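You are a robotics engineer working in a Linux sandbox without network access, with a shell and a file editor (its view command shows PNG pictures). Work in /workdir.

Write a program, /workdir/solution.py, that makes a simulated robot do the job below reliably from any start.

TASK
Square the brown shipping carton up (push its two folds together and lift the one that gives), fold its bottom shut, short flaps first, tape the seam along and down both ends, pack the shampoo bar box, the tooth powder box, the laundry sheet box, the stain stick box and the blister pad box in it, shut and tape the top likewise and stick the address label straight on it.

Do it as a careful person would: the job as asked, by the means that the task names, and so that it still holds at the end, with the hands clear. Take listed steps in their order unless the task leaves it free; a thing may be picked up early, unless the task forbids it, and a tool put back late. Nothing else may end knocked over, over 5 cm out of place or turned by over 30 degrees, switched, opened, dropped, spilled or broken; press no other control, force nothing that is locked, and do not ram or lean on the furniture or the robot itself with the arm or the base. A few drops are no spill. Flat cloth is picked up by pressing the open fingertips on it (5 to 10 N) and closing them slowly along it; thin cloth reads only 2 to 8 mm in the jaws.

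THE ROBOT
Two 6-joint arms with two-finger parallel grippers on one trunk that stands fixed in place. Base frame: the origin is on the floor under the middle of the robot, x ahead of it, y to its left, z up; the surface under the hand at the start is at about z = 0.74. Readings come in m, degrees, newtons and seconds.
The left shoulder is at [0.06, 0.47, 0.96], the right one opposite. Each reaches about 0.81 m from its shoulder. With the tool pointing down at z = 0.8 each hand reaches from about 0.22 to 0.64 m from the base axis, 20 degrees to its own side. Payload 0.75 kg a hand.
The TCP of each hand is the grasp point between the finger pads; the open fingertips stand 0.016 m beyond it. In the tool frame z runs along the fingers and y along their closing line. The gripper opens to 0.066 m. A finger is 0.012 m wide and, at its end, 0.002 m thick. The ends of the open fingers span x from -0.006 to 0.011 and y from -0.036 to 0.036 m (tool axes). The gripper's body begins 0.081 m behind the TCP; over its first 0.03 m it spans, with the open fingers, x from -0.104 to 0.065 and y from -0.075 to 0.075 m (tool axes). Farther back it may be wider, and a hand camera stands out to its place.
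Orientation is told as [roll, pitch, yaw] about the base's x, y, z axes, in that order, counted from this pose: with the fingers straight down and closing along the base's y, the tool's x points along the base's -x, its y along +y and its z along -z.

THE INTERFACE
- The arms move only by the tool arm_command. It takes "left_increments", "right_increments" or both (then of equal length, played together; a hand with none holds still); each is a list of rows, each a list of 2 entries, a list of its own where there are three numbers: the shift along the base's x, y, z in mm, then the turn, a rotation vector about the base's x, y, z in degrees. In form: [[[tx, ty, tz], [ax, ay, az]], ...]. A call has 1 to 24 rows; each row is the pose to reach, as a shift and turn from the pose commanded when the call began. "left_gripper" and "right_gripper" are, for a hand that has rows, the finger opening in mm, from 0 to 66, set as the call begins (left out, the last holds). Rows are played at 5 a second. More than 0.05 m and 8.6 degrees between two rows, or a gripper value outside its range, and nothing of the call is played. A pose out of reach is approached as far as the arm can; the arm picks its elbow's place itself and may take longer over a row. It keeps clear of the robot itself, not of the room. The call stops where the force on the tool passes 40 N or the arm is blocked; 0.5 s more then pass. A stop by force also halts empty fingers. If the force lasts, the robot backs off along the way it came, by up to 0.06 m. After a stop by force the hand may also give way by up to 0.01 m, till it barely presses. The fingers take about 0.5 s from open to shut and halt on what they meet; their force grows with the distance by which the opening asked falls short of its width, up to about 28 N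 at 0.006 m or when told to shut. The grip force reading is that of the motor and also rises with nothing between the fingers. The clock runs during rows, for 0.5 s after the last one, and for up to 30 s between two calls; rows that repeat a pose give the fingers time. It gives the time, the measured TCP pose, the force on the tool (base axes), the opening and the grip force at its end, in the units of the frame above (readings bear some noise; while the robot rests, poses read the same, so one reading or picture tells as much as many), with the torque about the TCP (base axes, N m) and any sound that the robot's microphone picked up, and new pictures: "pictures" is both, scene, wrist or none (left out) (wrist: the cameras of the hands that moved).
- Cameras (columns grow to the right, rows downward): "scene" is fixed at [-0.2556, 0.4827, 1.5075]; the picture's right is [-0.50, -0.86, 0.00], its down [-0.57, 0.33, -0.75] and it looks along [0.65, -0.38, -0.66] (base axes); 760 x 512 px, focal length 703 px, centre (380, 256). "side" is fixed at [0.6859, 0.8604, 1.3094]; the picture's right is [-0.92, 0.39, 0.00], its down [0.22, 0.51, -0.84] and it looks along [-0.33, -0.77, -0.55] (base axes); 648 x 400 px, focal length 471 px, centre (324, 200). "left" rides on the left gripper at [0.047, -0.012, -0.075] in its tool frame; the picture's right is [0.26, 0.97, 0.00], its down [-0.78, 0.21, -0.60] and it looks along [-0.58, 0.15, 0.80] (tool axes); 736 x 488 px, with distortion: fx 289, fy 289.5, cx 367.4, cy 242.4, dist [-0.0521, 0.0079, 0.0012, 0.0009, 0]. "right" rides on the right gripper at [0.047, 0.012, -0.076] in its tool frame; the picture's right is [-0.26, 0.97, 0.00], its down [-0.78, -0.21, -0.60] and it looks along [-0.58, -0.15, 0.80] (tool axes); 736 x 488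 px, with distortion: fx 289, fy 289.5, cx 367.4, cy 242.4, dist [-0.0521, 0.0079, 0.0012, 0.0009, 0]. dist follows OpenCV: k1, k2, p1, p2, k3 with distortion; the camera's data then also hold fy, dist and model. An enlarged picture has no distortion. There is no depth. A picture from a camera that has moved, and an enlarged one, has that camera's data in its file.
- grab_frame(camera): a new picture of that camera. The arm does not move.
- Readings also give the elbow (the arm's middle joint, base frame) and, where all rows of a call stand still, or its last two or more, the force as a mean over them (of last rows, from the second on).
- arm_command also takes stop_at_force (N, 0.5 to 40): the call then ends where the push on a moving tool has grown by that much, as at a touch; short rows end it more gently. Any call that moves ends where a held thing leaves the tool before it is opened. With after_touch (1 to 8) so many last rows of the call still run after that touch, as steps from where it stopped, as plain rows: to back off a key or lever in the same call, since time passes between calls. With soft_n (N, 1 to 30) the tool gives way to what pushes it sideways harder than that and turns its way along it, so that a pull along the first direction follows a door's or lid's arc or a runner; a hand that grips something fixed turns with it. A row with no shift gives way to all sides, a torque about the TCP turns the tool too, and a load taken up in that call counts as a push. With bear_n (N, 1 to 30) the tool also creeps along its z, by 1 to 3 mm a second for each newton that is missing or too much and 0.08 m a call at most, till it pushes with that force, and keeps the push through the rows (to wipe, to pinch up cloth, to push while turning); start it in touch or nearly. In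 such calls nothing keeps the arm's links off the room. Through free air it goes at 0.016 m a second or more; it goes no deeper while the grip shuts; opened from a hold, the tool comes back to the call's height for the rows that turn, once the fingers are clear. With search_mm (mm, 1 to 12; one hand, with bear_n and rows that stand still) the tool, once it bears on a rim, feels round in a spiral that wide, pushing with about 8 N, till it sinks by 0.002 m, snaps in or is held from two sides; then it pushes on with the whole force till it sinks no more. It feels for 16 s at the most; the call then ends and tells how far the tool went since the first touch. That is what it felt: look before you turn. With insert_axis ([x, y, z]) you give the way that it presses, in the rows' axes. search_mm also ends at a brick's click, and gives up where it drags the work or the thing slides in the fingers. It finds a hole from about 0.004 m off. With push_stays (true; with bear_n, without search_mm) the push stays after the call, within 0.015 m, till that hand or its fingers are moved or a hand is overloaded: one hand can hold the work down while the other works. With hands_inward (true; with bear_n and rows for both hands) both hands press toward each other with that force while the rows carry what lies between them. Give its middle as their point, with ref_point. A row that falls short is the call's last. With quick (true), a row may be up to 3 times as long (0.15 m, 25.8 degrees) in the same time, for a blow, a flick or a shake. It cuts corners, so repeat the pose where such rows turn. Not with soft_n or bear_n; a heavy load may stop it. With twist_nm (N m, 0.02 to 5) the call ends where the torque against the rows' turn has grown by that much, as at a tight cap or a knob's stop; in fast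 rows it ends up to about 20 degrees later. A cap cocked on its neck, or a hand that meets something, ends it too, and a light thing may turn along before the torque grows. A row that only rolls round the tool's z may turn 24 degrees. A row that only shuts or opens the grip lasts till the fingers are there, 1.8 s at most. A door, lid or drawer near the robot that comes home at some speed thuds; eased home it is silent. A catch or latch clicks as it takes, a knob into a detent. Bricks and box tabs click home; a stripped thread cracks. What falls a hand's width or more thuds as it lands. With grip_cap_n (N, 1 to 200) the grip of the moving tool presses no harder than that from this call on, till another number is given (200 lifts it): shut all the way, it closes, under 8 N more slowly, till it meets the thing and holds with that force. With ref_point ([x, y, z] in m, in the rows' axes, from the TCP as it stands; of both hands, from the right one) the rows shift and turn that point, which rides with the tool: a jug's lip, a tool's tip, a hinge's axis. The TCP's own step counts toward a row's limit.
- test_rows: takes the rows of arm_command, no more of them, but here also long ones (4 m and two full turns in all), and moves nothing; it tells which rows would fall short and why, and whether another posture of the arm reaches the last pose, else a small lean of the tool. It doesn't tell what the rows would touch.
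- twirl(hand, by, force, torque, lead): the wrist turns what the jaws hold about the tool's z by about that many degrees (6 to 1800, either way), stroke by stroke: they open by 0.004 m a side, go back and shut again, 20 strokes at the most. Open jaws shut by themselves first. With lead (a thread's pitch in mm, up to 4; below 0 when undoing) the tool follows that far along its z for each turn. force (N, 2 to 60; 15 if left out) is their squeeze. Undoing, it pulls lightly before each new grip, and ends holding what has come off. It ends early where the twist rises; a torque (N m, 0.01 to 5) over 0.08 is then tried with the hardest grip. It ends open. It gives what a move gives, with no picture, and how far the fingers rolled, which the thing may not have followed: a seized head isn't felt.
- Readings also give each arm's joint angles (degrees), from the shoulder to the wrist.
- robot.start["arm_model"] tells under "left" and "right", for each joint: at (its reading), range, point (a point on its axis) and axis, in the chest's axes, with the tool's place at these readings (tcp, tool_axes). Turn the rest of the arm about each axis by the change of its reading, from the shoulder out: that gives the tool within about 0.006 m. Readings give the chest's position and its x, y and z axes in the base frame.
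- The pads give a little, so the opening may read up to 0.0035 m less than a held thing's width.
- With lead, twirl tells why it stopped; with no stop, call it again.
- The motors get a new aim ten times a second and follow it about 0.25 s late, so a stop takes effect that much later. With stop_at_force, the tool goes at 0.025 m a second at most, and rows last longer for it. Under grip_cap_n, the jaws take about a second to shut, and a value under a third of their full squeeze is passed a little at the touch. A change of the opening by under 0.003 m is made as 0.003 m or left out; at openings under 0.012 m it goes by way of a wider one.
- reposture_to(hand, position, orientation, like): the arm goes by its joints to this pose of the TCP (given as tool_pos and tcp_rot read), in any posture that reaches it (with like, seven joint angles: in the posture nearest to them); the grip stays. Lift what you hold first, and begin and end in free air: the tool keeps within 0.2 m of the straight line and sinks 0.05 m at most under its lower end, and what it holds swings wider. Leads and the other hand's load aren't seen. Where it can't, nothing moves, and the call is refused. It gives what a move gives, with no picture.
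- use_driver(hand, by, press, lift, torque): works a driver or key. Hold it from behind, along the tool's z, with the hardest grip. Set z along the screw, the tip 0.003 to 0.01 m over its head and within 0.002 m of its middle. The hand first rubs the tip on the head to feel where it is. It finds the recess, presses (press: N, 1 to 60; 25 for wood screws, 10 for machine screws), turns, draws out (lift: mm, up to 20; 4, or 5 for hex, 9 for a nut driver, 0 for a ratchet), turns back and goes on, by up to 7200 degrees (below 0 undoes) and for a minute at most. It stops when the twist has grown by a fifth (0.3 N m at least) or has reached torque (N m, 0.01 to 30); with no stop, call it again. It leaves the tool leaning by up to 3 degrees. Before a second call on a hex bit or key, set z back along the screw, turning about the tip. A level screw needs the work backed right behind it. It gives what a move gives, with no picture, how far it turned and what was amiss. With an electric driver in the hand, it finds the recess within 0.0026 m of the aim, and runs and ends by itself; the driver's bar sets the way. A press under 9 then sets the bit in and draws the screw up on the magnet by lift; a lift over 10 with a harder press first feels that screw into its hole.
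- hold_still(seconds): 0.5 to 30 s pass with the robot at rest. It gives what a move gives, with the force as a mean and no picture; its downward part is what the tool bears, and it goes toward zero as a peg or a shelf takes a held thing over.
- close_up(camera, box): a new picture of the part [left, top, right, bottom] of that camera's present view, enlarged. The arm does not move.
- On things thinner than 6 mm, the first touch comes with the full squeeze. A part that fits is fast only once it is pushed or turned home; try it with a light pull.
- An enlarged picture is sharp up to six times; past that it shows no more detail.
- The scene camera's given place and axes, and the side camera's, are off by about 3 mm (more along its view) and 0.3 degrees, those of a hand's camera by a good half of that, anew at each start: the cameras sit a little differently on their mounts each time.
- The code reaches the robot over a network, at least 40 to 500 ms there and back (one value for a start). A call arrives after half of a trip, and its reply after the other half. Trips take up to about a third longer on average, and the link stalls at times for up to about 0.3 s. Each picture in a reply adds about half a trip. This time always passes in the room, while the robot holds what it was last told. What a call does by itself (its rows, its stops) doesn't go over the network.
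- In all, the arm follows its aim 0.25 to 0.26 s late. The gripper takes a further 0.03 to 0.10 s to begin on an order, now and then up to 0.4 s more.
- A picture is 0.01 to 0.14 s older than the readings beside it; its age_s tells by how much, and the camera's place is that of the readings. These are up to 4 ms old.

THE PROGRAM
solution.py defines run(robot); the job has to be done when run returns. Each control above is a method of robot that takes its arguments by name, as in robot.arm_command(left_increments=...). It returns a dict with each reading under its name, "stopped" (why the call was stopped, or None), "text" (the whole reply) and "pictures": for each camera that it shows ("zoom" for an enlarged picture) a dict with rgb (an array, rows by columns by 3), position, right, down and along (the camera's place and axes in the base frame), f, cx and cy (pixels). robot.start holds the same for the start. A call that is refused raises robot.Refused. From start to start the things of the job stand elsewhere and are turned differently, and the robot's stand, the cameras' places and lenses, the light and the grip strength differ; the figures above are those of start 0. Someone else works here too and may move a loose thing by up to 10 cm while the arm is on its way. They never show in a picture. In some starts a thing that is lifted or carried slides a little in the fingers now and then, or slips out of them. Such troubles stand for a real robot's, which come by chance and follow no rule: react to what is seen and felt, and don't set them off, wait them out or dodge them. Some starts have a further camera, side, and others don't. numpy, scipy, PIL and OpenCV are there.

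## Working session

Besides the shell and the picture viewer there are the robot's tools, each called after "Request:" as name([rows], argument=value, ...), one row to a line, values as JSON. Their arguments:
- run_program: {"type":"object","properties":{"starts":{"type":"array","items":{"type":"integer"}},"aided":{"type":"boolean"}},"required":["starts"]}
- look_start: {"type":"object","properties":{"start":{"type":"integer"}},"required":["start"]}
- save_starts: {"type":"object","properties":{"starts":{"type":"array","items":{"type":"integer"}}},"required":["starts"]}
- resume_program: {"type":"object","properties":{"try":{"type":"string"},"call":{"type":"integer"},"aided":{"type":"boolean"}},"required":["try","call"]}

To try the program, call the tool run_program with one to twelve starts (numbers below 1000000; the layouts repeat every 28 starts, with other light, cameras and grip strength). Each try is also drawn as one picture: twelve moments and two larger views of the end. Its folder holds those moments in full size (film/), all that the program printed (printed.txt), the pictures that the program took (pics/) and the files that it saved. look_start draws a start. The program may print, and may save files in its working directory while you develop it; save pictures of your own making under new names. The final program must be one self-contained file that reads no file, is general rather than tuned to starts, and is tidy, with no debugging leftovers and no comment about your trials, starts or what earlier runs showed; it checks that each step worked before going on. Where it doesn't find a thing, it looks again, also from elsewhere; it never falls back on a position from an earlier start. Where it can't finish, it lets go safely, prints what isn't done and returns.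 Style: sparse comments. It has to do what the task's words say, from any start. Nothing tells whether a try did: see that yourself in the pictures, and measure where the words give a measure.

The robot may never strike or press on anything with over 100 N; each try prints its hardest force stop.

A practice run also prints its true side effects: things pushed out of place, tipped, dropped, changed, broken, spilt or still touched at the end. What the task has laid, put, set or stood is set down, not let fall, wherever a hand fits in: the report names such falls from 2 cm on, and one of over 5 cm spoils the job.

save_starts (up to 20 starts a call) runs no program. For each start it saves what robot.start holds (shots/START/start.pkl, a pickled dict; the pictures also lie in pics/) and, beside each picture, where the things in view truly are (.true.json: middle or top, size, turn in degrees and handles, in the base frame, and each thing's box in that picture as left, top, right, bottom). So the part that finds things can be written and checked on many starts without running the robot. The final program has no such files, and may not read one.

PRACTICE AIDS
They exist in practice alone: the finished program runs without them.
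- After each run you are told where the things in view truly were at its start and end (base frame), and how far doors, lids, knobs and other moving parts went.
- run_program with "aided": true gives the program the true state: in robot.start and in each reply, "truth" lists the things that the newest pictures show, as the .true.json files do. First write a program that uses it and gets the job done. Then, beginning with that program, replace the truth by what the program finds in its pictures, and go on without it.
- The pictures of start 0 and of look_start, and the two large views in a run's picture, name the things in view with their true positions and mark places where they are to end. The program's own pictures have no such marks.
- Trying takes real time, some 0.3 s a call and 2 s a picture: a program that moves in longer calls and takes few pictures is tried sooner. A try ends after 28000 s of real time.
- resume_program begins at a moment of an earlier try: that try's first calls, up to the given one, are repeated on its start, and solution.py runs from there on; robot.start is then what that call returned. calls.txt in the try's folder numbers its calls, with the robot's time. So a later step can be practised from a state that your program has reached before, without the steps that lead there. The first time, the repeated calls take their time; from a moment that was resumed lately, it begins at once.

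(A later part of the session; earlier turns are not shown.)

```bash
cd /workdir && ls && ls src exp tools && wc -l src/*.py exp/dev.py && cat src/a_base.py src/b_arm.py
```

```text
__pycache__
build.sh
exp
old
pics
runs
shots
solution.py
src
start0
tools
view
exp:
dev.py
e1.py
e10.py
e11.py
e12.py
e13.py
e14.py
e15.py
e16.py
e17.py
e18.py
e19.py
e2.py
e20.py
e21.py
e3.py
e4.py
e5.py
e6.py
e7.py
e8.py
e8a.py
e9.py
geo.py
gun.py
state.py

src:
a_base.py
b_arm.py
c_cam.py
d_robot.py
e_fit.py
f_carton.py
g_calib.py
h_job.py
i_square.py
j_fold.py
k_tape.py

tools:
an1.py
an2.py
an3.py
an4.py
an5.py
an6.py
an7.py
ckpt.py
d_cal.py
d_close.py
d_fork.py
d_gun.py
d_gun2.py
d_stand.py
d_tape.py
d_tape2.py
d_twist.py
felt.py
last.sh
layouts.py
layouts2.py
lg.sh
lib.py
mock.py
mont.py
pics.py
servo2.py
st.sh
stiff.py
t_cal.py
t_ik.py
tri.py
zm.sh
   89 src/a_base.py
  131 src/b_arm.py
   39 src/c_cam.py
  109 src/d_robot.py
   42 src/e_fit.py
   29 src/f_carton.py
   50 src/g_calib.py
   15 src/h_job.py
   85 src/i_square.py
   43 src/j_fold.py
   29 src/k_tape.py
  138 exp/dev.py
  799 total
import numpy as np
import cv2
from scipy.optimize import least_squares, minimize
from scipy.spatial.transform import Rotation

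X, Y, Z = np.eye(3)
TOOL0 = np.diag([-1.0, 1.0, -1.0])
HANDS = ("left", "right")


def vec(*a):
    return np.array(a, float)


def unit(v):
    v = np.asarray(v, float)
    return v / (np.linalg.norm(v) + 1e-12)


def norm(v):
    return float(np.linalg.norm(v))


def rot(axis, degrees):
    return from_rotvec(unit(axis) * degrees)


def rotvec(R):
    return Rotation.from_matrix(R).as_rotvec(degrees=True)


def from_rotvec(v):
    return cv2.Rodrigues(np.radians(np.array(v, float)))[0]


def wrap(a, period=360.0):
    return (a + period / 2) % period - period / 2


def heading(v):
    return float(np.degrees(np.arctan2(v[1], v[0])))


def toward(azimuth, dip=0.0):
    a, d = np.radians([azimuth, dip])
    return vec(np.cos(a) * np.cos(d), np.sin(a) * np.cos(d), -np.sin(d))


class Pose:
    def __init__(self, p, R=None):
        self.p = np.array(p, float)
        self.R = np.eye(3) if R is None else np.array(R, float)

    def __matmul__(self, o):
        if isinstance(o, Pose):
            return Pose(self.p + self.R @ o.p, self.R @ o.R)
        return np.asarray(o, float) @ self.R.T + self.p

    def inv(self):
        return Pose(-self.R.T @ self.p, self.R.T)

    def moved(self, d):
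        return Pose(self.p + d, self.R)

    def turned(self, axis, degrees, about=None):
        R = rot(axis, degrees)
        c = self.p if about is None else np.asarray(about, float)
        return Pose(c + R @ (self.p - c), R @ self.R)

    def blend(self, o, s):
        return Pose(self.p + s * (o.p - self.p), from_rotvec(s * rotvec(o.R @ self.R.T)) @ self.R)

    def gap(self, o):
        return norm(o.p - self.p), norm(rotvec(o.R @ self.R.T))


def aim(fingers, closing):
    """Tool axes with z along `fingers` and y as near to `closing` as can be."""
    z = unit(fingers)
    y = unit(np.asarray(closing, float) - z * np.dot(closing, z))
    return np.column_stack([np.cross(y, z), y, z])


def from_rpy(rpy):
    return Rotation.from_euler("xyz", rpy, degrees=True).as_matrix() @ TOOL0


def to_rpy(R):
    return Rotation.from_matrix(R @ TOOL0).as_euler("xyz", degrees=True)
class Chain:
    """One arm's kinematics, taken from the robot's own description."""

    def __init__(self, model, chest):
        keep = [0, 1, 3, 4, 5, 6]
        self.at = np.array(model["at"])[keep]
        self.range = np.array(model["range"])[keep]
        self.point = np.array(model["point"])[keep] + chest
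        self.axis = np.array([unit(a) for a in np.array(model["axis"])[keep]])
        self.tool = Pose(np.array(model["tcp"]) + chest, Rotation.from_matrix(np.array(model["tool_axes"]).T).as_matrix())
        self.shoulder, elbow, wrist = self.point[1], self.point[2], self.point[4]
        self.upper, self.fore, self.hand = norm(elbow - self.shoulder), norm(wrist - elbow), norm(self.tool.p - wrist)
        self.side = self.axis[0][2]
        self.crank = np.degrees(np.arccos((elbow - self.shoulder)[2] / self.upper))
        self.crank *= np.sign(np.dot(elbow - self.shoulder, toward(self.side * self.at[0])))
        self.crank -= self.at[1]

    def solve(self, pose, near=None):
        """Joint angles for a tool pose and their margin to the limits (degrees; below 0: out of reach)."""
        w = pose.p - self.hand * pose.R[:, 2] - self.shoulder
        azimuth, d = heading(w), norm(w)
        c = (d * d - self.upper ** 2 - self.fore ** 2) / (2 * self.upper * self.fore)
        bend = np.degrees(np.arccos(np.clip(c, -1, 1)))
        lean = np.degrees(np.arctan2(np.hypot(w[0], w[1]), w[2]))
        lean -= np.degrees(np.arctan2(self.fore * np.sin(np.radians(bend)), self.upper + self.fore * np.cos(np.radians(bend))))
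        local = (rot(Z, azimuth) @ rot(Y, lean + bend)).T @ pose.R
        b = np.degrees(np.arccos(np.clip(local[2, 2], -1, 1)))
        a = heading(local[:, 2])
        best = None
        for roll, pitch in ((a, b), (wrap(a + 180), -b)):
            spin = heading(((rot(Z, roll) @ rot(Y, pitch)).T @ local)[:, 0])
            q = vec(self.side * azimuth, lean - self.crank, bend + self.crank, self.side * roll, pitch, self.side * spin)
            if near is not None:
                q[[3, 5]] = near[[3, 5]] + wrap(q[[3, 5]] - near[[3, 5]])
            cost = -pitch if near is None else np.abs(q - near)[3:].sum()
            if best is None or cost < best[0]:
                best = cost, q
        q = best[1]
        margin = min((q - self.range[:, 0]).min(), (self.range[:, 1] - q).min(), (self.upper + self.fore - d) * 1000)
        return q, margin

    def links(self, q):
        """A point and the axis of each joint, and the tool pose."""
        p, R, points, axes = vec(0, 0, 0), np.eye(3), [], []
        for k in range(6):
            points.append(p + R @ self.point[k])
            axes.append(R @ self.axis[k])
            R = R @ rot(self.axis[k], q[k] - self.at[k])
            p = points[k] - R @ self.point[k]
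        return np.array(points), np.array(axes), Pose(p, R) @ self.tool

    def forward(self, q):
        return self.links(q)[2]

    def jacobian(self, q):
        points, axes, tool = self.links(q)
        return np.vstack([np.cross(axes, tool.p - points).T, axes.T])

    def torques(self, q, loads=()):
        """Joint torques of the arm's own weight and of loads (force, place in the tool frame)."""
        points, axes, tool = self.links(q)
        forces = [(1, -7.8 * Z, (points[1] + points[2]) / 2), (2, -8.8 * Z, (points[2] + points[4]) / 2), (5, -7.8 * Z, tool @ vec(0, 0, -0.1))]
        forces += [(5, f, tool @ p) for f, p in loads]
        return sum((np.cross(p - points, f) * axes).sum(1) * (np.arange(6) <= last) for last, f, p in forces)


class Arm:
    """Turns true tool poses into commands that make up for sag, joint friction and encoder offsets."""

    FRICTION = vec(0.15, 0.22, 0.33, 0.22, 0.18, 0.14)
    LOADED_FRICTION = vec(0, 0.08, 0.02, 0, 0, 0)
    SAG = vec(0.85, 0.15, 0.14, 0.62, 0.35, 1.0)
    FLEX = vec(0, 0.03, 0.1, 0.5, 0.1, 0)

    def __init__(self, name, start):
        self.name = name
        self.chain = Chain(start["arm_model"][name], np.array(start["chest position"], float))
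        self.offset, self.drift, self.bias, self.way = np.zeros((4, 6))
        self.lens = Pose(vec(0, 0, 0))
        self.load, self.push, self.point = [], vec(0, 0, 0), vec(0, 0, 0.016)
        self.read(start)
        self.resume()

    def read(self, reply):
        self.told = Pose(reply[self.name + "_tool_pos"], from_rpy(reply[self.name + "_tcp_rot"]))
        self.q = self.chain.solve(self.told, np.delete(reply[self.name + "_joint angles"], 2))[0]
        self.width, self.force = reply[self.name + "_gripper_width"], np.array(reply[self.name + "_ft_force"], float)

    def strain(self, q):
        return self.chain.torques(q, self.load + [(-self.push, self.point)])

    def true_joints(self, q):
        return q + self.offset + self.FLEX * self.strain(q)

    @property
    def pose(self):
        return self.chain.forward(self.true_joints(self.q))

    def let_be(self):
        """Take the place where the tool stands as its goal."""
        self.goal, self.aim = self.pose, self.q.copy()

    def resume(self):
        """Start anew from the command that holds the arm where it is."""
        self.let_be()
        self.sent = self.chain.forward(self.q - self.SAG * self.strain(self.q) - self.drift)

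    def command(self, pose):
        q = self.chain.solve(pose, self.aim + self.offset)[0] - self.offset
        weight = self.strain(q)
        q -= self.FLEX * weight
        step = q - self.aim
        self.way = np.clip(self.way + step / 0.04, -1, 1)
        self.bias *= np.exp(-np.abs(step).max() / 40)
        self.goal, self.aim = pose, q
        band = self.FRICTION + self.LOADED_FRICTION * np.abs(weight)
        return self.chain.forward(q - self.SAG * weight + band * self.way - self.drift - self.bias)

    def learn(self):
        """Put what the free arm is off by down to the model."""
        off = np.clip(self.q - self.aim, -1, 1)
        self.drift, self.bias = np.clip(self.drift + 0.35 * off, -1, 1), np.clip(self.bias + 0.65 * off, -1, 1)
        self.aim = self.q.copy()

    @property
    def tip(self):
        return self.pose @ self.point

    @property
    def lag(self):
        return self.goal.p - self.pose.p
```

```bash
cd /workdir && cat src/c_cam.py src/d_robot.py src/e_fit.py src/f_carton.py
```

```text
class View:
    """A picture with its camera."""

    def __init__(self, picture):
        self.rgb = np.asarray(picture["rgb"])
        self.pose = Pose(picture["position"], np.column_stack([picture[k] for k in ("right", "down", "along")]))
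        self.pose.R = Rotation.from_matrix(self.pose.R).as_matrix()
        self.f = vec(picture["f"], picture.get("fy", picture["f"]))
        self.c = vec(picture["cx"], picture["cy"])
        self.dist = np.array(picture.get("dist", np.zeros(5)), float)
        self.size = vec(self.rgb.shape[1], self.rgb.shape[0])
        self.arm = None

    def project(self, points, pose=None):
        pose = pose or self.pose
        p = (np.asarray(points, float) - pose.p) @ pose.R
        depth = np.maximum(p[..., 2], 1e-3)
        x, y = np.clip(p[..., 0] / depth, -2.2, 2.2), np.clip(p[..., 1] / depth, -2.2, 2.2)
        k1, k2, p1, p2, k3 = self.dist
        r = x * x + y * y
        g = 1 + r * (k1 + r * (k2 + r * k3))
        u = x * g + 2 * p1 * x * y + p2 * (r + 2 * x * x)
        v = y * g + 2 * p2 * x * y + p1 * (r + 2 * y * y)
        return np.stack([u, v], -1) * self.f + self.c

    def rays(self, pixels):
        K = np.array([[self.f[0], 0, self.c[0]], [0, self.f[1], self.c[1]], [0, 0, 1]])
        n = cv2.undistortPoints(np.array(pixels, float).reshape(-1, 1, 2), K, self.dist)[:, 0]
        return np.column_stack([n, np.ones(len(n))]) @ self.pose.R.T

    def on_level(self, pixels, z):
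        d = self.rays(pixels)
        return self.pose.p + d * ((z - self.pose.p[2]) / d[:, 2])[:, None]

    def sample(self, image, pixels, outside=0):
        px = np.asarray(pixels, np.float32)
        flat = px.reshape(-1, px.shape[-2], 2)
        got = cv2.remap(image, flat[..., 0], flat[..., 1], cv2.INTER_LINEAR, borderMode=cv2.BORDER_CONSTANT, borderValue=outside)
        return got.reshape(px.shape[:-1] + image.shape[2:])
class Trouble(Exception):
    """A step did not work."""


class Machine:
    """Both arms and the cameras."""

    def __init__(self, robot):
        self.robot = robot
        self.left, self.right = (Arm(name, robot.start) for name in HANDS)
        self.arms = {"left": self.left, "right": self.right}
        self.fixed = {name: View(p) for name, p in robot.start["pictures"].items() if name in ("scene", "side")}
        self.stopped = None

    def take(self, reply):
        for arm in self.arms.values():
            arm.read(reply)
        self.stopped = reply.get("stopped") or ("out of reach" if "out of reach" in reply["text"] else None)
        return reply

    def move(self, left=None, right=None, speed=0.15, turn=37.0, grip=None, push=None, rest=0, ease=True, **options):
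        """Take the hands along their poses, leg by leg in step (m/s, degrees/s). By hand: grip in mm, push in N at the end."""
        grip = dict(grip or {})
        push = {name: (self.arms[name].push, np.zeros(3) + force) for name, force in (push or {}).items()}
        paths = {name: [] for name in [*grip, *push]}
        paths.update({name: [p] if isinstance(p, Pose) else list(p) for name, p in zip(HANDS, (left, right)) if p is not None})
        legs = max(1, *map(len, paths.values()))
        for name, path in paths.items():
            path.insert(0, self.arms[name].goal)
            path += [path[-1]] * (legs + 1 - len(path))
        gaps = np.array([[path[k].gap(path[k + 1]) for k in range(legs)] for path in paths.values()])
        marks = np.r_[0, np.cumsum((gaps / (0.2 * vec(speed, turn))).max((0, 2)) + 1e-6)]
        marks *= max([1] + [norm(b - a) / 3 / marks[-1] for a, b in push.values()])
        tail = min(0.25 * marks[-1], 0.3) if ease and marks[-1] > 0.5 else 0
        times = np.linspace(0, marks[-1] - tail, int(np.ceil(marks[-1] - tail - 1e-3)) + 1)[1:].tolist()
        times += [marks[-1]] * (rest + (tail > 0 or not times))
        places = np.interp(times, marks, np.arange(legs + 1))
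        arms = [self.arms[name] for name in paths]
        rows = [[arm.sent for arm in arms]]
        for s in places:
            k = min(int(s), legs - 1)
            for name, (old, new) in push.items():
                self.arms[name].push = old + (new - old) * np.interp(s, np.arange(legs + 1), marks) / marks[-1]
            last, row = rows[-1], [arm.command(paths[arm.name][k].blend(paths[arm.name][k + 1], s - k)) for arm in arms]
            parts = int(max((a.gap(b) / vec(0.048, 8.4)).max() for a, b in zip(last, row))) + 1
            rows += [[a.blend(b, (n + 1) / parts) for a, b in zip(last, row)] for n in range(parts)]
        for first in range(1, len(rows), 24):
            call = dict(options)
            for arm, poses in zip(arms, zip(*rows[first:first + 24])):
                call[arm.name + "_increments"] = [[(1000 * (p.p - arm.sent.p)).tolist(), rotvec(p.R @ arm.sent.R.T).tolist()] for p in poses]
                arm.sent = poses[-1]
                if arm.name in grip:
                    call[arm.name + "_gripper"] = float(grip.pop(arm.name))
            self.take(self.robot.arm_command(**call))
            if self.stopped:
                for arm in arms:
                    arm.push = vec(0, 0, 0)
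                    arm.resume()
                return False
        return True

    def settle(self, *arms, within=0.0008, tries=2):
        """Bring free hands exactly to their goals."""
        for _ in range(tries):
            off = [arm for arm in arms if norm(arm.lag) > within]
            if not off:
                break
            for arm in off:
                arm.learn()
            self.move(**{arm.name: arm.goal for arm in off})

    def feel(self, *arms, way=-Z, first=0.006, reach=0.02, step=0.003):
        """Step the hands on until each is held up. Gives how far each got, or None where it met nothing."""
        start = {arm: (arm.goal, arm.tip) for arm in arms}
        got = dict.fromkeys(arms)
        for far in np.arange(first, reach + step / 2, step):
            free = [arm for arm in arms if got[arm] is None]
            if free:
                whole = self.move(**{arm.name: start[arm][0].moved(far * way) for arm in free}, speed=0.025)
                for arm in free:
                    gone = (arm.tip - start[arm][1]) @ way
                    if far - gone > 0.0025 or not whole:
                        got[arm] = gone
        return [got[arm] for arm in arms]

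    def swing(self, left=None, right=None, **options):
        """Go through free air by the joints. A goal is a pose or joint angles."""
        paths = {}
        for name, goal in zip(HANDS, (left, right)):
            if goal is not None:
                arm = self.arms[name]
                here = arm.chain.solve(arm.goal, arm.aim + arm.offset)[0]
                there = arm.chain.solve(goal)[0] if isinstance(goal, Pose) else goal
                paths[name] = [arm.chain.forward(here + s * (there - here)) for s in np.linspace(0, 1, 25)[1:]]
        return self.move(**paths, **{"speed": 0.2, **options})

    def reposture(self, arm, pose, joints=None):
        q = (arm.chain.solve(pose)[0] if joints is None else joints) - arm.offset
        q -= (arm.SAG + arm.FLEX) * arm.strain(q)
        sent = arm.chain.forward(q)
        self.take(self.robot.reposture_to(hand=arm.name, position=sent.p.tolist(), orientation=to_rpy(sent.R).tolist(), like=np.insert(q, 2, 0).tolist()))
        arm.sent = sent
        arm.let_be()

    def hand_view(self, arm):
        view = View(self.robot.grab_frame(camera=arm.name)["pictures"][arm.name])
        view.arm, view.q, view.mount = arm, arm.q.copy(), arm.told.inv() @ view.pose
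        view.pose = arm.pose @ view.mount @ arm.lens
        return view
def refine(residuals, x, spread, scale, rounds=3):
    """Robust Gauss-Newton fit of x, held near 0 by its spread."""
    x = np.array(x, float)
    for _ in range(rounds):
        r = residuals(x)
        J = np.column_stack([(residuals(x + 0.01 * d) - r) / 0.01 for d in np.eye(len(x))])
        step = np.zeros(len(x))
        for _ in range(5):
            w = 1 / (1 + ((r + J @ step) / scale) ** 2) / scale ** 2
            H = J.T @ (J * w[:, None]) + np.diag(spread ** -2.0)
            step = -np.linalg.solve(H, J.T @ (w * r) + x / spread ** 2)
        x += step
    return x, np.sqrt(np.diag(np.linalg.inv(H)))


def tones(view):
    """Per pixel: log of red over blue, of red over green, and of the brightness."""
    if not hasattr(view, "tones"):
        f = np.log(cv2.GaussianBlur(view.rgb.astype(np.float32), (0, 0), 0.6) + 6)
        view.tones = np.dstack([f[..., 0] - f[..., 2], f[..., 0] - f[..., 1], f.mean(2)])
    return view.tones


def find_edges(view, camera, points, along, outward, reach, face):
    """Look across each model edge for where the colour `face` ends. Gives which were found, the pixels and normals."""
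    px = view.project(points, camera)
    t = view.project(points + 1e-3 * along, camera) - px
    t /= np.linalg.norm(t, axis=1)[:, None] + 1e-9
    n = np.column_stack([t[:, 1], -t[:, 0]])
    n *= np.sign(((view.project(points + 1e-3 * outward, camera) - px) * n).sum(1))[:, None]
    s = np.arange(-reach - 3, reach + 3.1, 0.5)
    line = px[:, None] + s[None, :, None] * n[:, None]
    profile = np.mean([view.sample(tones(view), line + k * t[:, None]) for k in (-1, 0, 1)], 0)
    f = np.dstack([profile[..., 0], np.exp(profile[..., 2] - face[2])])
    inside = (np.abs(profile[:, :-6] - face) < (0.15, 0.07, 0.5)).all(2)
    step = np.linalg.norm(f[:, 6:] - f[:, :-6], axis=2) * inside * np.exp(-0.5 * (s[3:-3] / reach) ** 2)
    k, rows = step.argmax(1), np.arange(len(px))
    fine = np.linalg.norm(f[:, 4:-2] - f[:, 2:-4], axis=2)
    w = np.maximum(fine - 0.3 * fine[rows, k][:, None], 0) * (np.abs(np.arange(step.shape[1]) - k[:, None]) <= 3)
    found = px + ((w * s[3:-3]).sum(1) / (w.sum(1) + 1e-9))[:, None] * n
    good = (step[rows, k] > 0.2) & (view.sample(tones(view), (found + 7 * n)[None])[0, :, 2] > face[2] - 0.9)
    return np.nonzero(good)[0], found[good], n[good]
TABLE = 0.74
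LONG, SHORT, CARD = 0.24, 0.17, 0.0035
HALF_LONG, HALF_SHORT, FLAP = 0.051, 0.047, 0.086
HALF = 0.1366
FRONT, RIGHT, BACK, LEFT = range(4)


def sincos(degrees):
    return np.sin(np.radians(degrees)), np.cos(np.radians(degrees))


class Carton:
    """The opened carton. Its x runs along the long walls, its z toward the flaps being worked on."""

    def __init__(self, pose, corner=90.0):
        self.pose, self.corner, self.yaw = pose, corner, heading(pose.R[:, 0])

    def hinge(self, k, end=1):
        """A flap's crease: x along it, y out of the carton, z along the unfolded flap."""
        sin, cos = sincos(self.corner)
        side = 1 if k in (RIGHT, BACK) else -1
        if k in (FRONT, BACK):
            p, out = side * SHORT / 2 * vec(cos, sin, 0) + end * HALF_LONG * Z, side * Y
        else:
            p, out = side * LONG / 2 * X + end * HALF_SHORT * Z, side * vec(sin, -cos, 0)
        return self.pose @ Pose(p, aim(end * Z, out))

    def flap(self, k, angle, end=1):
        return self.hinge(k, end) @ Pose(vec(0, 0, 0), rot(X, angle))
```

```bash
cd /workdir && cat src/g_calib.py src/h_job.py src/i_square.py src/j_fold.py src/k_tape.py
```

```text
def flat_outline(slots):
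    """Points on the rim of the flat carton's upper face, with the rim's direction and its outward side."""
    left, slot, right, gap = -LONG / 2, SHORT - LONG / 2, SHORT + LONG / 2, 0.0025
    at = lambda u, w: vec(u, w, 0.0068 + 0.0059 * min((u - left) / SHORT, 1))
    sides = [(at(left, -0.045), at(left, 0.045), -X, 5), (at(right, -0.045), at(right, 0.045), X, 5)]
    for s in (1, -1):
        near, short, long = s * 0.055, s * 0.1338, s * 0.1366
        sides += [(at(left + gap, short), at(slot - gap, short), s * Y, 8), (at(slot + gap, long), at(right - gap, long), s * Y, 14),
                  (at(left + gap, near), at(left + gap, short), -X, 5), (at(right - gap, near), at(right - gap, long), X, 5)]
        if slots:
            sides += [(at(slot - gap, near), at(slot - gap, short), X, 4), (at(slot + gap, near), at(slot + gap, long), -X, 4)]
    rows = [(p, unit(b - a), out) for a, b, out, n in sides for p in np.linspace(a, b, n + 2)[1:-1]]
    return [np.array(column) for column in zip(*rows)]


def calibrate(views, flat):
    """Fit the joints' zero errors, the hand cameras' mounts and the flat carton's pose to pictures of the carton."""
    arms = sorted({v.arm for v in views if v.arm}, key=lambda arm: arm.name)
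    spread = np.r_[8, 8, 1.5, [1.2, 0.7, 0.5, 3.5, 1.2, 3.5, 1.2, 1.2, 1.2, 0.2, 0.2, 0.2] * len(arms), [2, 2, 3, 0.2, 0.2, 0.2] * sum(not v.arm for v in views)]
    shift = lambda y: Pose(y[:3] / 1000, from_rotvec(y[3:6]))
    carton = lambda x: flat @ Pose(vec(x[0], x[1], 0) / 1000, rot(Z, x[2]))
    bent = [v.q + v.arm.FLEX * v.arm.chain.torques(v.q) if v.arm else None for v in views]

    def cameras(x):
        rest = iter(x[3 + 12 * len(arms):].reshape(-1, 6))
        for v, q in zip(views, bent):
            if v.arm:
                y = x[3 + 12 * arms.index(v.arm):]
                yield v.arm.chain.forward(q + y[:6]) @ v.mount @ shift(y[6:12])
            else:
                yield v.pose @ shift(next(rest))

    x = np.zeros(len(spread))
    for reach in (45, 30, 18, 10, 5, 3):
        points, along, outward = flat_outline(reach <= 5)
        place, seen = carton(x), []
        for v, camera in zip(views, cameras(x)):
            inner = v.sample(tones(v), v.project(place @ (0.6 * points + 0.4 * points.mean(0)), camera)[None])[0]
            face = np.median(inner[inner[:, 2] > np.percentile(inner[:, 2], 85) - 0.5], 0)
            seen.append(find_edges(v, camera, place @ points, along @ place.R.T, outward @ place.R.T, reach, face))

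        def residuals(x):
            rim = carton(x) @ points
            return np.concatenate([((v.project(rim[k], camera) - px) * n).sum(1) for v, camera, (k, px, n) in zip(views, cameras(x), seen)])

        x, doubt = refine(residuals, x, spread, max(reach / 4, 0.8), 2)
    for k, arm in enumerate(arms):
        arm.offset, arm.lens = x[3 + 12 * k:][:6], shift(x[3 + 12 * k + 6:])
        arm.let_be()
    return carton(x), np.mean(np.abs(residuals(x)) < 1.5), doubt
class Job(Machine):
    def calibrate(self, flat):
        """Look at the flat carton from several postures to learn where the hands truly are."""
        views, middle = list(self.fixed.values()), flat @ vec(SHORT / 2, 0, 0)
        for x, y, z, roll in ((0.33, 0.14, 0.96, -30), (0.27, 0.32, 0.94, -100), (0.47, 0.28, 0.94, -95), (0.52, 0.38, 0.94, 105)):
            poses = []
            for side in (1, -1):
                p = vec(x, side * y, z)
                d = unit(middle - p)
                poses.append(Pose(p, rot(d, side * roll) @ aim(d, np.cross(Z, d)) @ rot(Y, 17)))
            self.swing(*poses, rest=1)
            for arm in self.arms.values():
                arm.learn()
                views.append(self.hand_view(arm))
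        return calibrate(views, flat)
def hand(azimuth, dip, roll=0.0):
    """Tool axes for fingers pointing that way. Roll 0: jaws level, camera mount up; 180: mount down."""
    z = toward(azimuth, dip)
    return rot(z, roll) @ aim(z, toward(azimuth + 90))


def tip_at(p, R, x=0.0025, y=0.0):
    return Pose(p - R @ vec(x, y, 0.016), R)


class Squaring(Job):
    def square(self, flat, over=135):
        left, right = self.left, self.right
        e, yaw, jaws = flat.R[:, 0], heading(flat.R[:, 0]), 0.022
        left.point, right.point = vec(0.0075, 0, 0.016), vec(0.0025, -jaws / 2, 0.016)
        stop = lambda p, dip=66: tip_at(p, hand(yaw, dip, 180), 0.0075)
        hook = lambda p, dip=76: tip_at(p, hand(yaw + 180, dip, 90), 0.0025, -jaws / 2)
        arc = lambda angle: SHORT * (sincos(angle)[1] * e + sincos(angle)[0] * Z)
        heel, toe = flat @ vec(-LONG / 2, 0, 0.0041), flat @ vec(LONG / 2 + SHORT, 0, 0.002)
        self.swing(stop(heel - 0.012 * e + 0.09 * Z), hook(toe + 0.006 * e + 0.09 * Z), grip={"left": 60, "right": 1000 * jaws})
        self.move(stop(heel - 0.012 * e + 0.012 * Z), hook(toe + 0.006 * e + 0.018 * Z), speed=0.1)
        self.settle(left, right, within=0.002, tries=1)
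        self.feel(left, right, first=0.012, reach=0.03)
        heel[2], toe[2] = left.tip[2], right.tip[2] + 0.0066
        log('touch', r1([heel[2] - TABLE - 0.0041, toe[2] - TABLE - 0.0086], 1000))
        for rise, force in ((0, 13), (-0.001, 16), (0.001, 16)):
            self.move(stop(heel - 0.012 * e + 0.0015 * Z), hook(toe + 0.006 * e + rise * Z), speed=0.04)
            self.settle(right, within=0.0007, tries=1)
            self.move(stop(heel + 0.0005 * Z), hook(toe + rise * Z), speed=0.02)
            self.move(push={"left": 7 * e - 2 * Z, "right": -7 * e})
            log('heights', r1([left.tip[2] - heel[2] + 0.0041, right.tip[2] - toe[2] + 0.0086], 1000))
            span = (right.tip - left.tip) @ e
            self.move(right=hook(toe + arc(10) - arc(2)), speed=0.04, push={"left": force * e - 2 * Z, "right": -force * e})
            self.move(right=hook(toe + arc(21) - arc(2)), speed=0.05, push={"left": 8 * e - 2 * Z, "right": -8 * e})
            shrunk = span - (right.tip - left.tip) @ e
            log('shrunk', r1(shrunk, 1000))
            if 0.007 < shrunk < 0.02 or self.mock:
                break
            self.move(right=hook(toe + 0.002 * Z), speed=0.06, push={"left": 2 * e, "right": -2 * e})
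            self.move(push={"left": 0, "right": 0})
        else:
            raise Trouble("the carton did not open")
        shift = ((left.tip - heel) @ e) * e
        heel, pivot = heel + shift + 0.0007 * Z, toe + shift - arc(2)
        slid = lambda angle: min(0.13, (arc(21) - arc(angle)) @ e) * e
        for angles, force in ((np.linspace(21, 45, 5), 4), (np.linspace(45, 84, 7), 3)):
            line = unit(pivot + arc(angles[-1]) - heel)
            self.move([stop(heel + slid(t), np.interp(t, [50, 84], [66, 58])) for t in angles[1:]],
                      [hook(pivot + slid(t) + arc(t), np.interp(t, [21, 84], [76, 70])) for t in angles[1:]],
                      speed=0.07, push={"left": force * e, "right": -force * line})
        angle = np.degrees(np.arccos((SHORT + (right.tip - left.tip) @ e - span) / SHORT))
        log('angle', r1(angle))
        self.move(push={"right": -2 * e})
        self.feel(right, first=0.003, reach=0.015)
        depth = -right.lag[2]
        pivot = right.tip - arc(angle) - 0.006 * Z
        self.move([left.goal], [hook(pivot + arc(angle), 70)], speed=0.03)
        away = left.goal.moved(-0.02 * e + 0.003 * Z)
        self.move(away, speed=0.04, push={"left": 0})
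        self.move(away.moved(-0.22 * away.R[:, 2]))
        for t0, t1 in ((angle, 100), (100, 115), (115, over)):
            self.move(right=[hook(pivot + arc(t), 70) for t in np.linspace(t0, t1, 5)[1:]], speed=0.06)
        self.move(right=[hook(pivot + arc(t) * (1 + (over - t) / 500), 70) for t in np.linspace(over, 95, 7)[1:]], speed=0.06, push={"right": 0})
        self.move(right=right.goal.moved(0.03 * Z + 0.03 * e))

    def stand(self, tube, place):
        """Pinch the lying tube by its upper flap, hang it up and set it on its top flaps."""
        arm = self.right
        arm.point = vec(0, 0, 0)
        grasp = Pose(vec(0, CARD / 2, FLAP - 0.016), rot(Y, 30) @ aim(-Z, -Y))
        held = lambda carton, bend: carton.flap(BACK, -bend) @ grasp
        start, end = held(tube, 18), held(place, 0)
        back = 0.05 * tube.pose.R[:, 2]
        self.move(right=arm.goal.moved(0.07 * Z))
        self.swing(right=start.moved(back + 0.11 * Z), grip={"right": 55})
        self.move(right=[start.moved(back - 0.016 * Z), start.moved(-0.016 * Z)], speed=0.12)
        self.move(right=start, grip={"right": 0}, speed=0.03, rest=3)
        leg = place.flap(FRONT, 0, -1) @ vec(0, 0, FLAP)
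        tilted = lambda angle, bend: held(place, bend).turned(place.pose.R[:, 0], angle, leg)
        hung = tilted(22, 16).moved(0.015 * Z)
        path = [start.blend(hung, s).moved(0.05 * np.sin(np.pi * s) ** 0.5 * Z) for s in np.linspace(0.02, 1, 12)]
        self.move(right=[start.moved(0.02 * Z)] + path, speed=0.12, turn=25)
        self.move(right=[tilted(22, 16), tilted(11, 8), end.moved(-0.001 * Z)], speed=0.06)
        self.move(grip={"right": 40}, rest=2)
        self.move(right=arm.goal.moved(0.05 * Z - 0.03 * Y))
ENDS = ((LEFT, FRONT, 0), (RIGHT, BACK, 180))


def on_short_flaps(carton, angle, across=-0.047, out=0.0, up=0.0):
    """Both hands astride opposite corners: one finger on the short flap, the other outside the long flap."""
    return [tip_at(carton.flap(short, angle) @ vec(across - 0.6 * out, CARD + 0.002 + out, 0.045) + up * Z, hand(carton.yaw + turn, 45, -40), y=0.033)
            for short, _, turn in ENDS]


def on_long_flaps(carton, angle, radius, along, roll, jaws):
    return [tip_at(carton.flap(long, angle) @ vec(along, CARD + 0.003, radius), hand(carton.yaw + turn, 45, roll), y=-jaws / 2)
            for _, long, turn in ENDS]


def astride_seam(carton, along, up=0.0):
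    return tip_at(carton.pose @ vec(along, 0, HALF_LONG + CARD + up), hand(carton.yaw, 48), 0.0075)


class Folding(Squaring):
    def both(self, poses, **options):
        return self.move(*zip(*poses), **options)

    def fold(self, tube):
        """Pinch the corners square, fold the short flaps and the long ones over them. The left hand stays on the seam."""
        for arm in self.arms.values():
            arm.point = vec(0.0025, 0, 0.016)
        carton = Carton(tube.pose @ Pose(vec(0, 0, 0), rot(Z, 0.35 * (tube.corner - 90))))
        self.swing(*on_short_flaps(tube, 0, out=0.022, up=0.06), grip={"left": 66, "right": 66})
        self.move(*on_short_flaps(tube, 0, out=0.022), speed=0.08)
        self.settle(self.left, self.right, within=0.002, tries=1)
        if abs(tube.corner - 90) > 2:
            self.both([on_short_flaps(tube, 0, -0.041), on_short_flaps(Carton(carton.pose, 93), 5, -0.041)], speed=0.03, tag='square')
        self.both([on_short_flaps(carton, angle) for angle in (8, 25, 42)], speed=0.05, tag='short 42')
        self.both([on_short_flaps(carton, angle) for angle in (60, 78, 97)], speed=0.05, tag='short 97')
        self.both([on_long_flaps(carton, *key, 0.066) for key in ((8, 0.026, 0.048, -45), (20, 0.033, 0.047, -55))], speed=0.03, turn=20, tag='long 20')
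        self.both([on_long_flaps(carton, *key, 0.066) for key in ((30, 0.037, 0.046, -58), (42, 0.046, 0.045, -55))], speed=0.03, turn=20, tag='long 42')
        self.both([on_long_flaps(carton, 42, *key, 0.044) for key in ((0.06, 0.047, -48), (0.07, 0.05, -25), (0.07, 0.052, 0), (0.07, 0.055, 35))],
                  grip={"left": 44, "right": 44}, speed=0.05, tag='out')
        self.both([on_long_flaps(carton, *key, 0.044) for key in ((60, 0.067, 0.06, 38), (75, 0.065, 0.065, 30), (90, 0.063, 0.07, 15))], speed=0.05, tag='long 90')
        self.left.point = vec(0.0075, 0, 0.016)
        self.move(astride_seam(carton, -0.078), speed=0.04, tag='astride')
        self.move(right=self.right.goal.moved(0.06 * Z + 0.04 * carton.pose.R[:, 0]), push={"left": -14 * Z}, tag='hold')
        return carton
ROLLER = vec(0.1415, -0.0505, 0)


def gun_at(roller, azimuth, pitch):
    """The gun upright, its roller at that place, drawn toward the azimuth with its handle raised by the pitch."""
    way = toward(azimuth)
    side = np.cross(Z, way)
    R = rot(side, 90 - pitch) @ np.column_stack([-Z, -way, side])
    return Pose(roller - R @ ROLLER, R)


def gun_grasp(dip):
    return Pose(vec(-0.075, -0.019, -0.003), aim(toward(0, dip), Y))


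class Taping(Folding):
    def take_gun(self, gun):
        arm = self.right
        grasp = gun @ gun_grasp(44)
        above = grasp.moved(0.1 * Z)
        self.reposture(arm, above, arm.chain.solve(above, vec(0, 0, 0, 0, -30, 0))[0])
        self.move(right=grasp.moved(0.03 * Z), grip={"right": 60})
        self.settle(arm, tries=1)
        self.move(right=grasp, speed=0.05)
        self.move(grip={"right": 0}, rest=3)
        held = gun_grasp(28).inv().moved(vec(-0.008, 0.001, 0.001))
        arm.load, arm.point = [(-3.4 * Z, held @ vec(0.02, 0, 0))], held @ ROLLER
        self.move(right=grasp.moved(0.13 * Z), speed=0.08, tag='lift')
        return held
```

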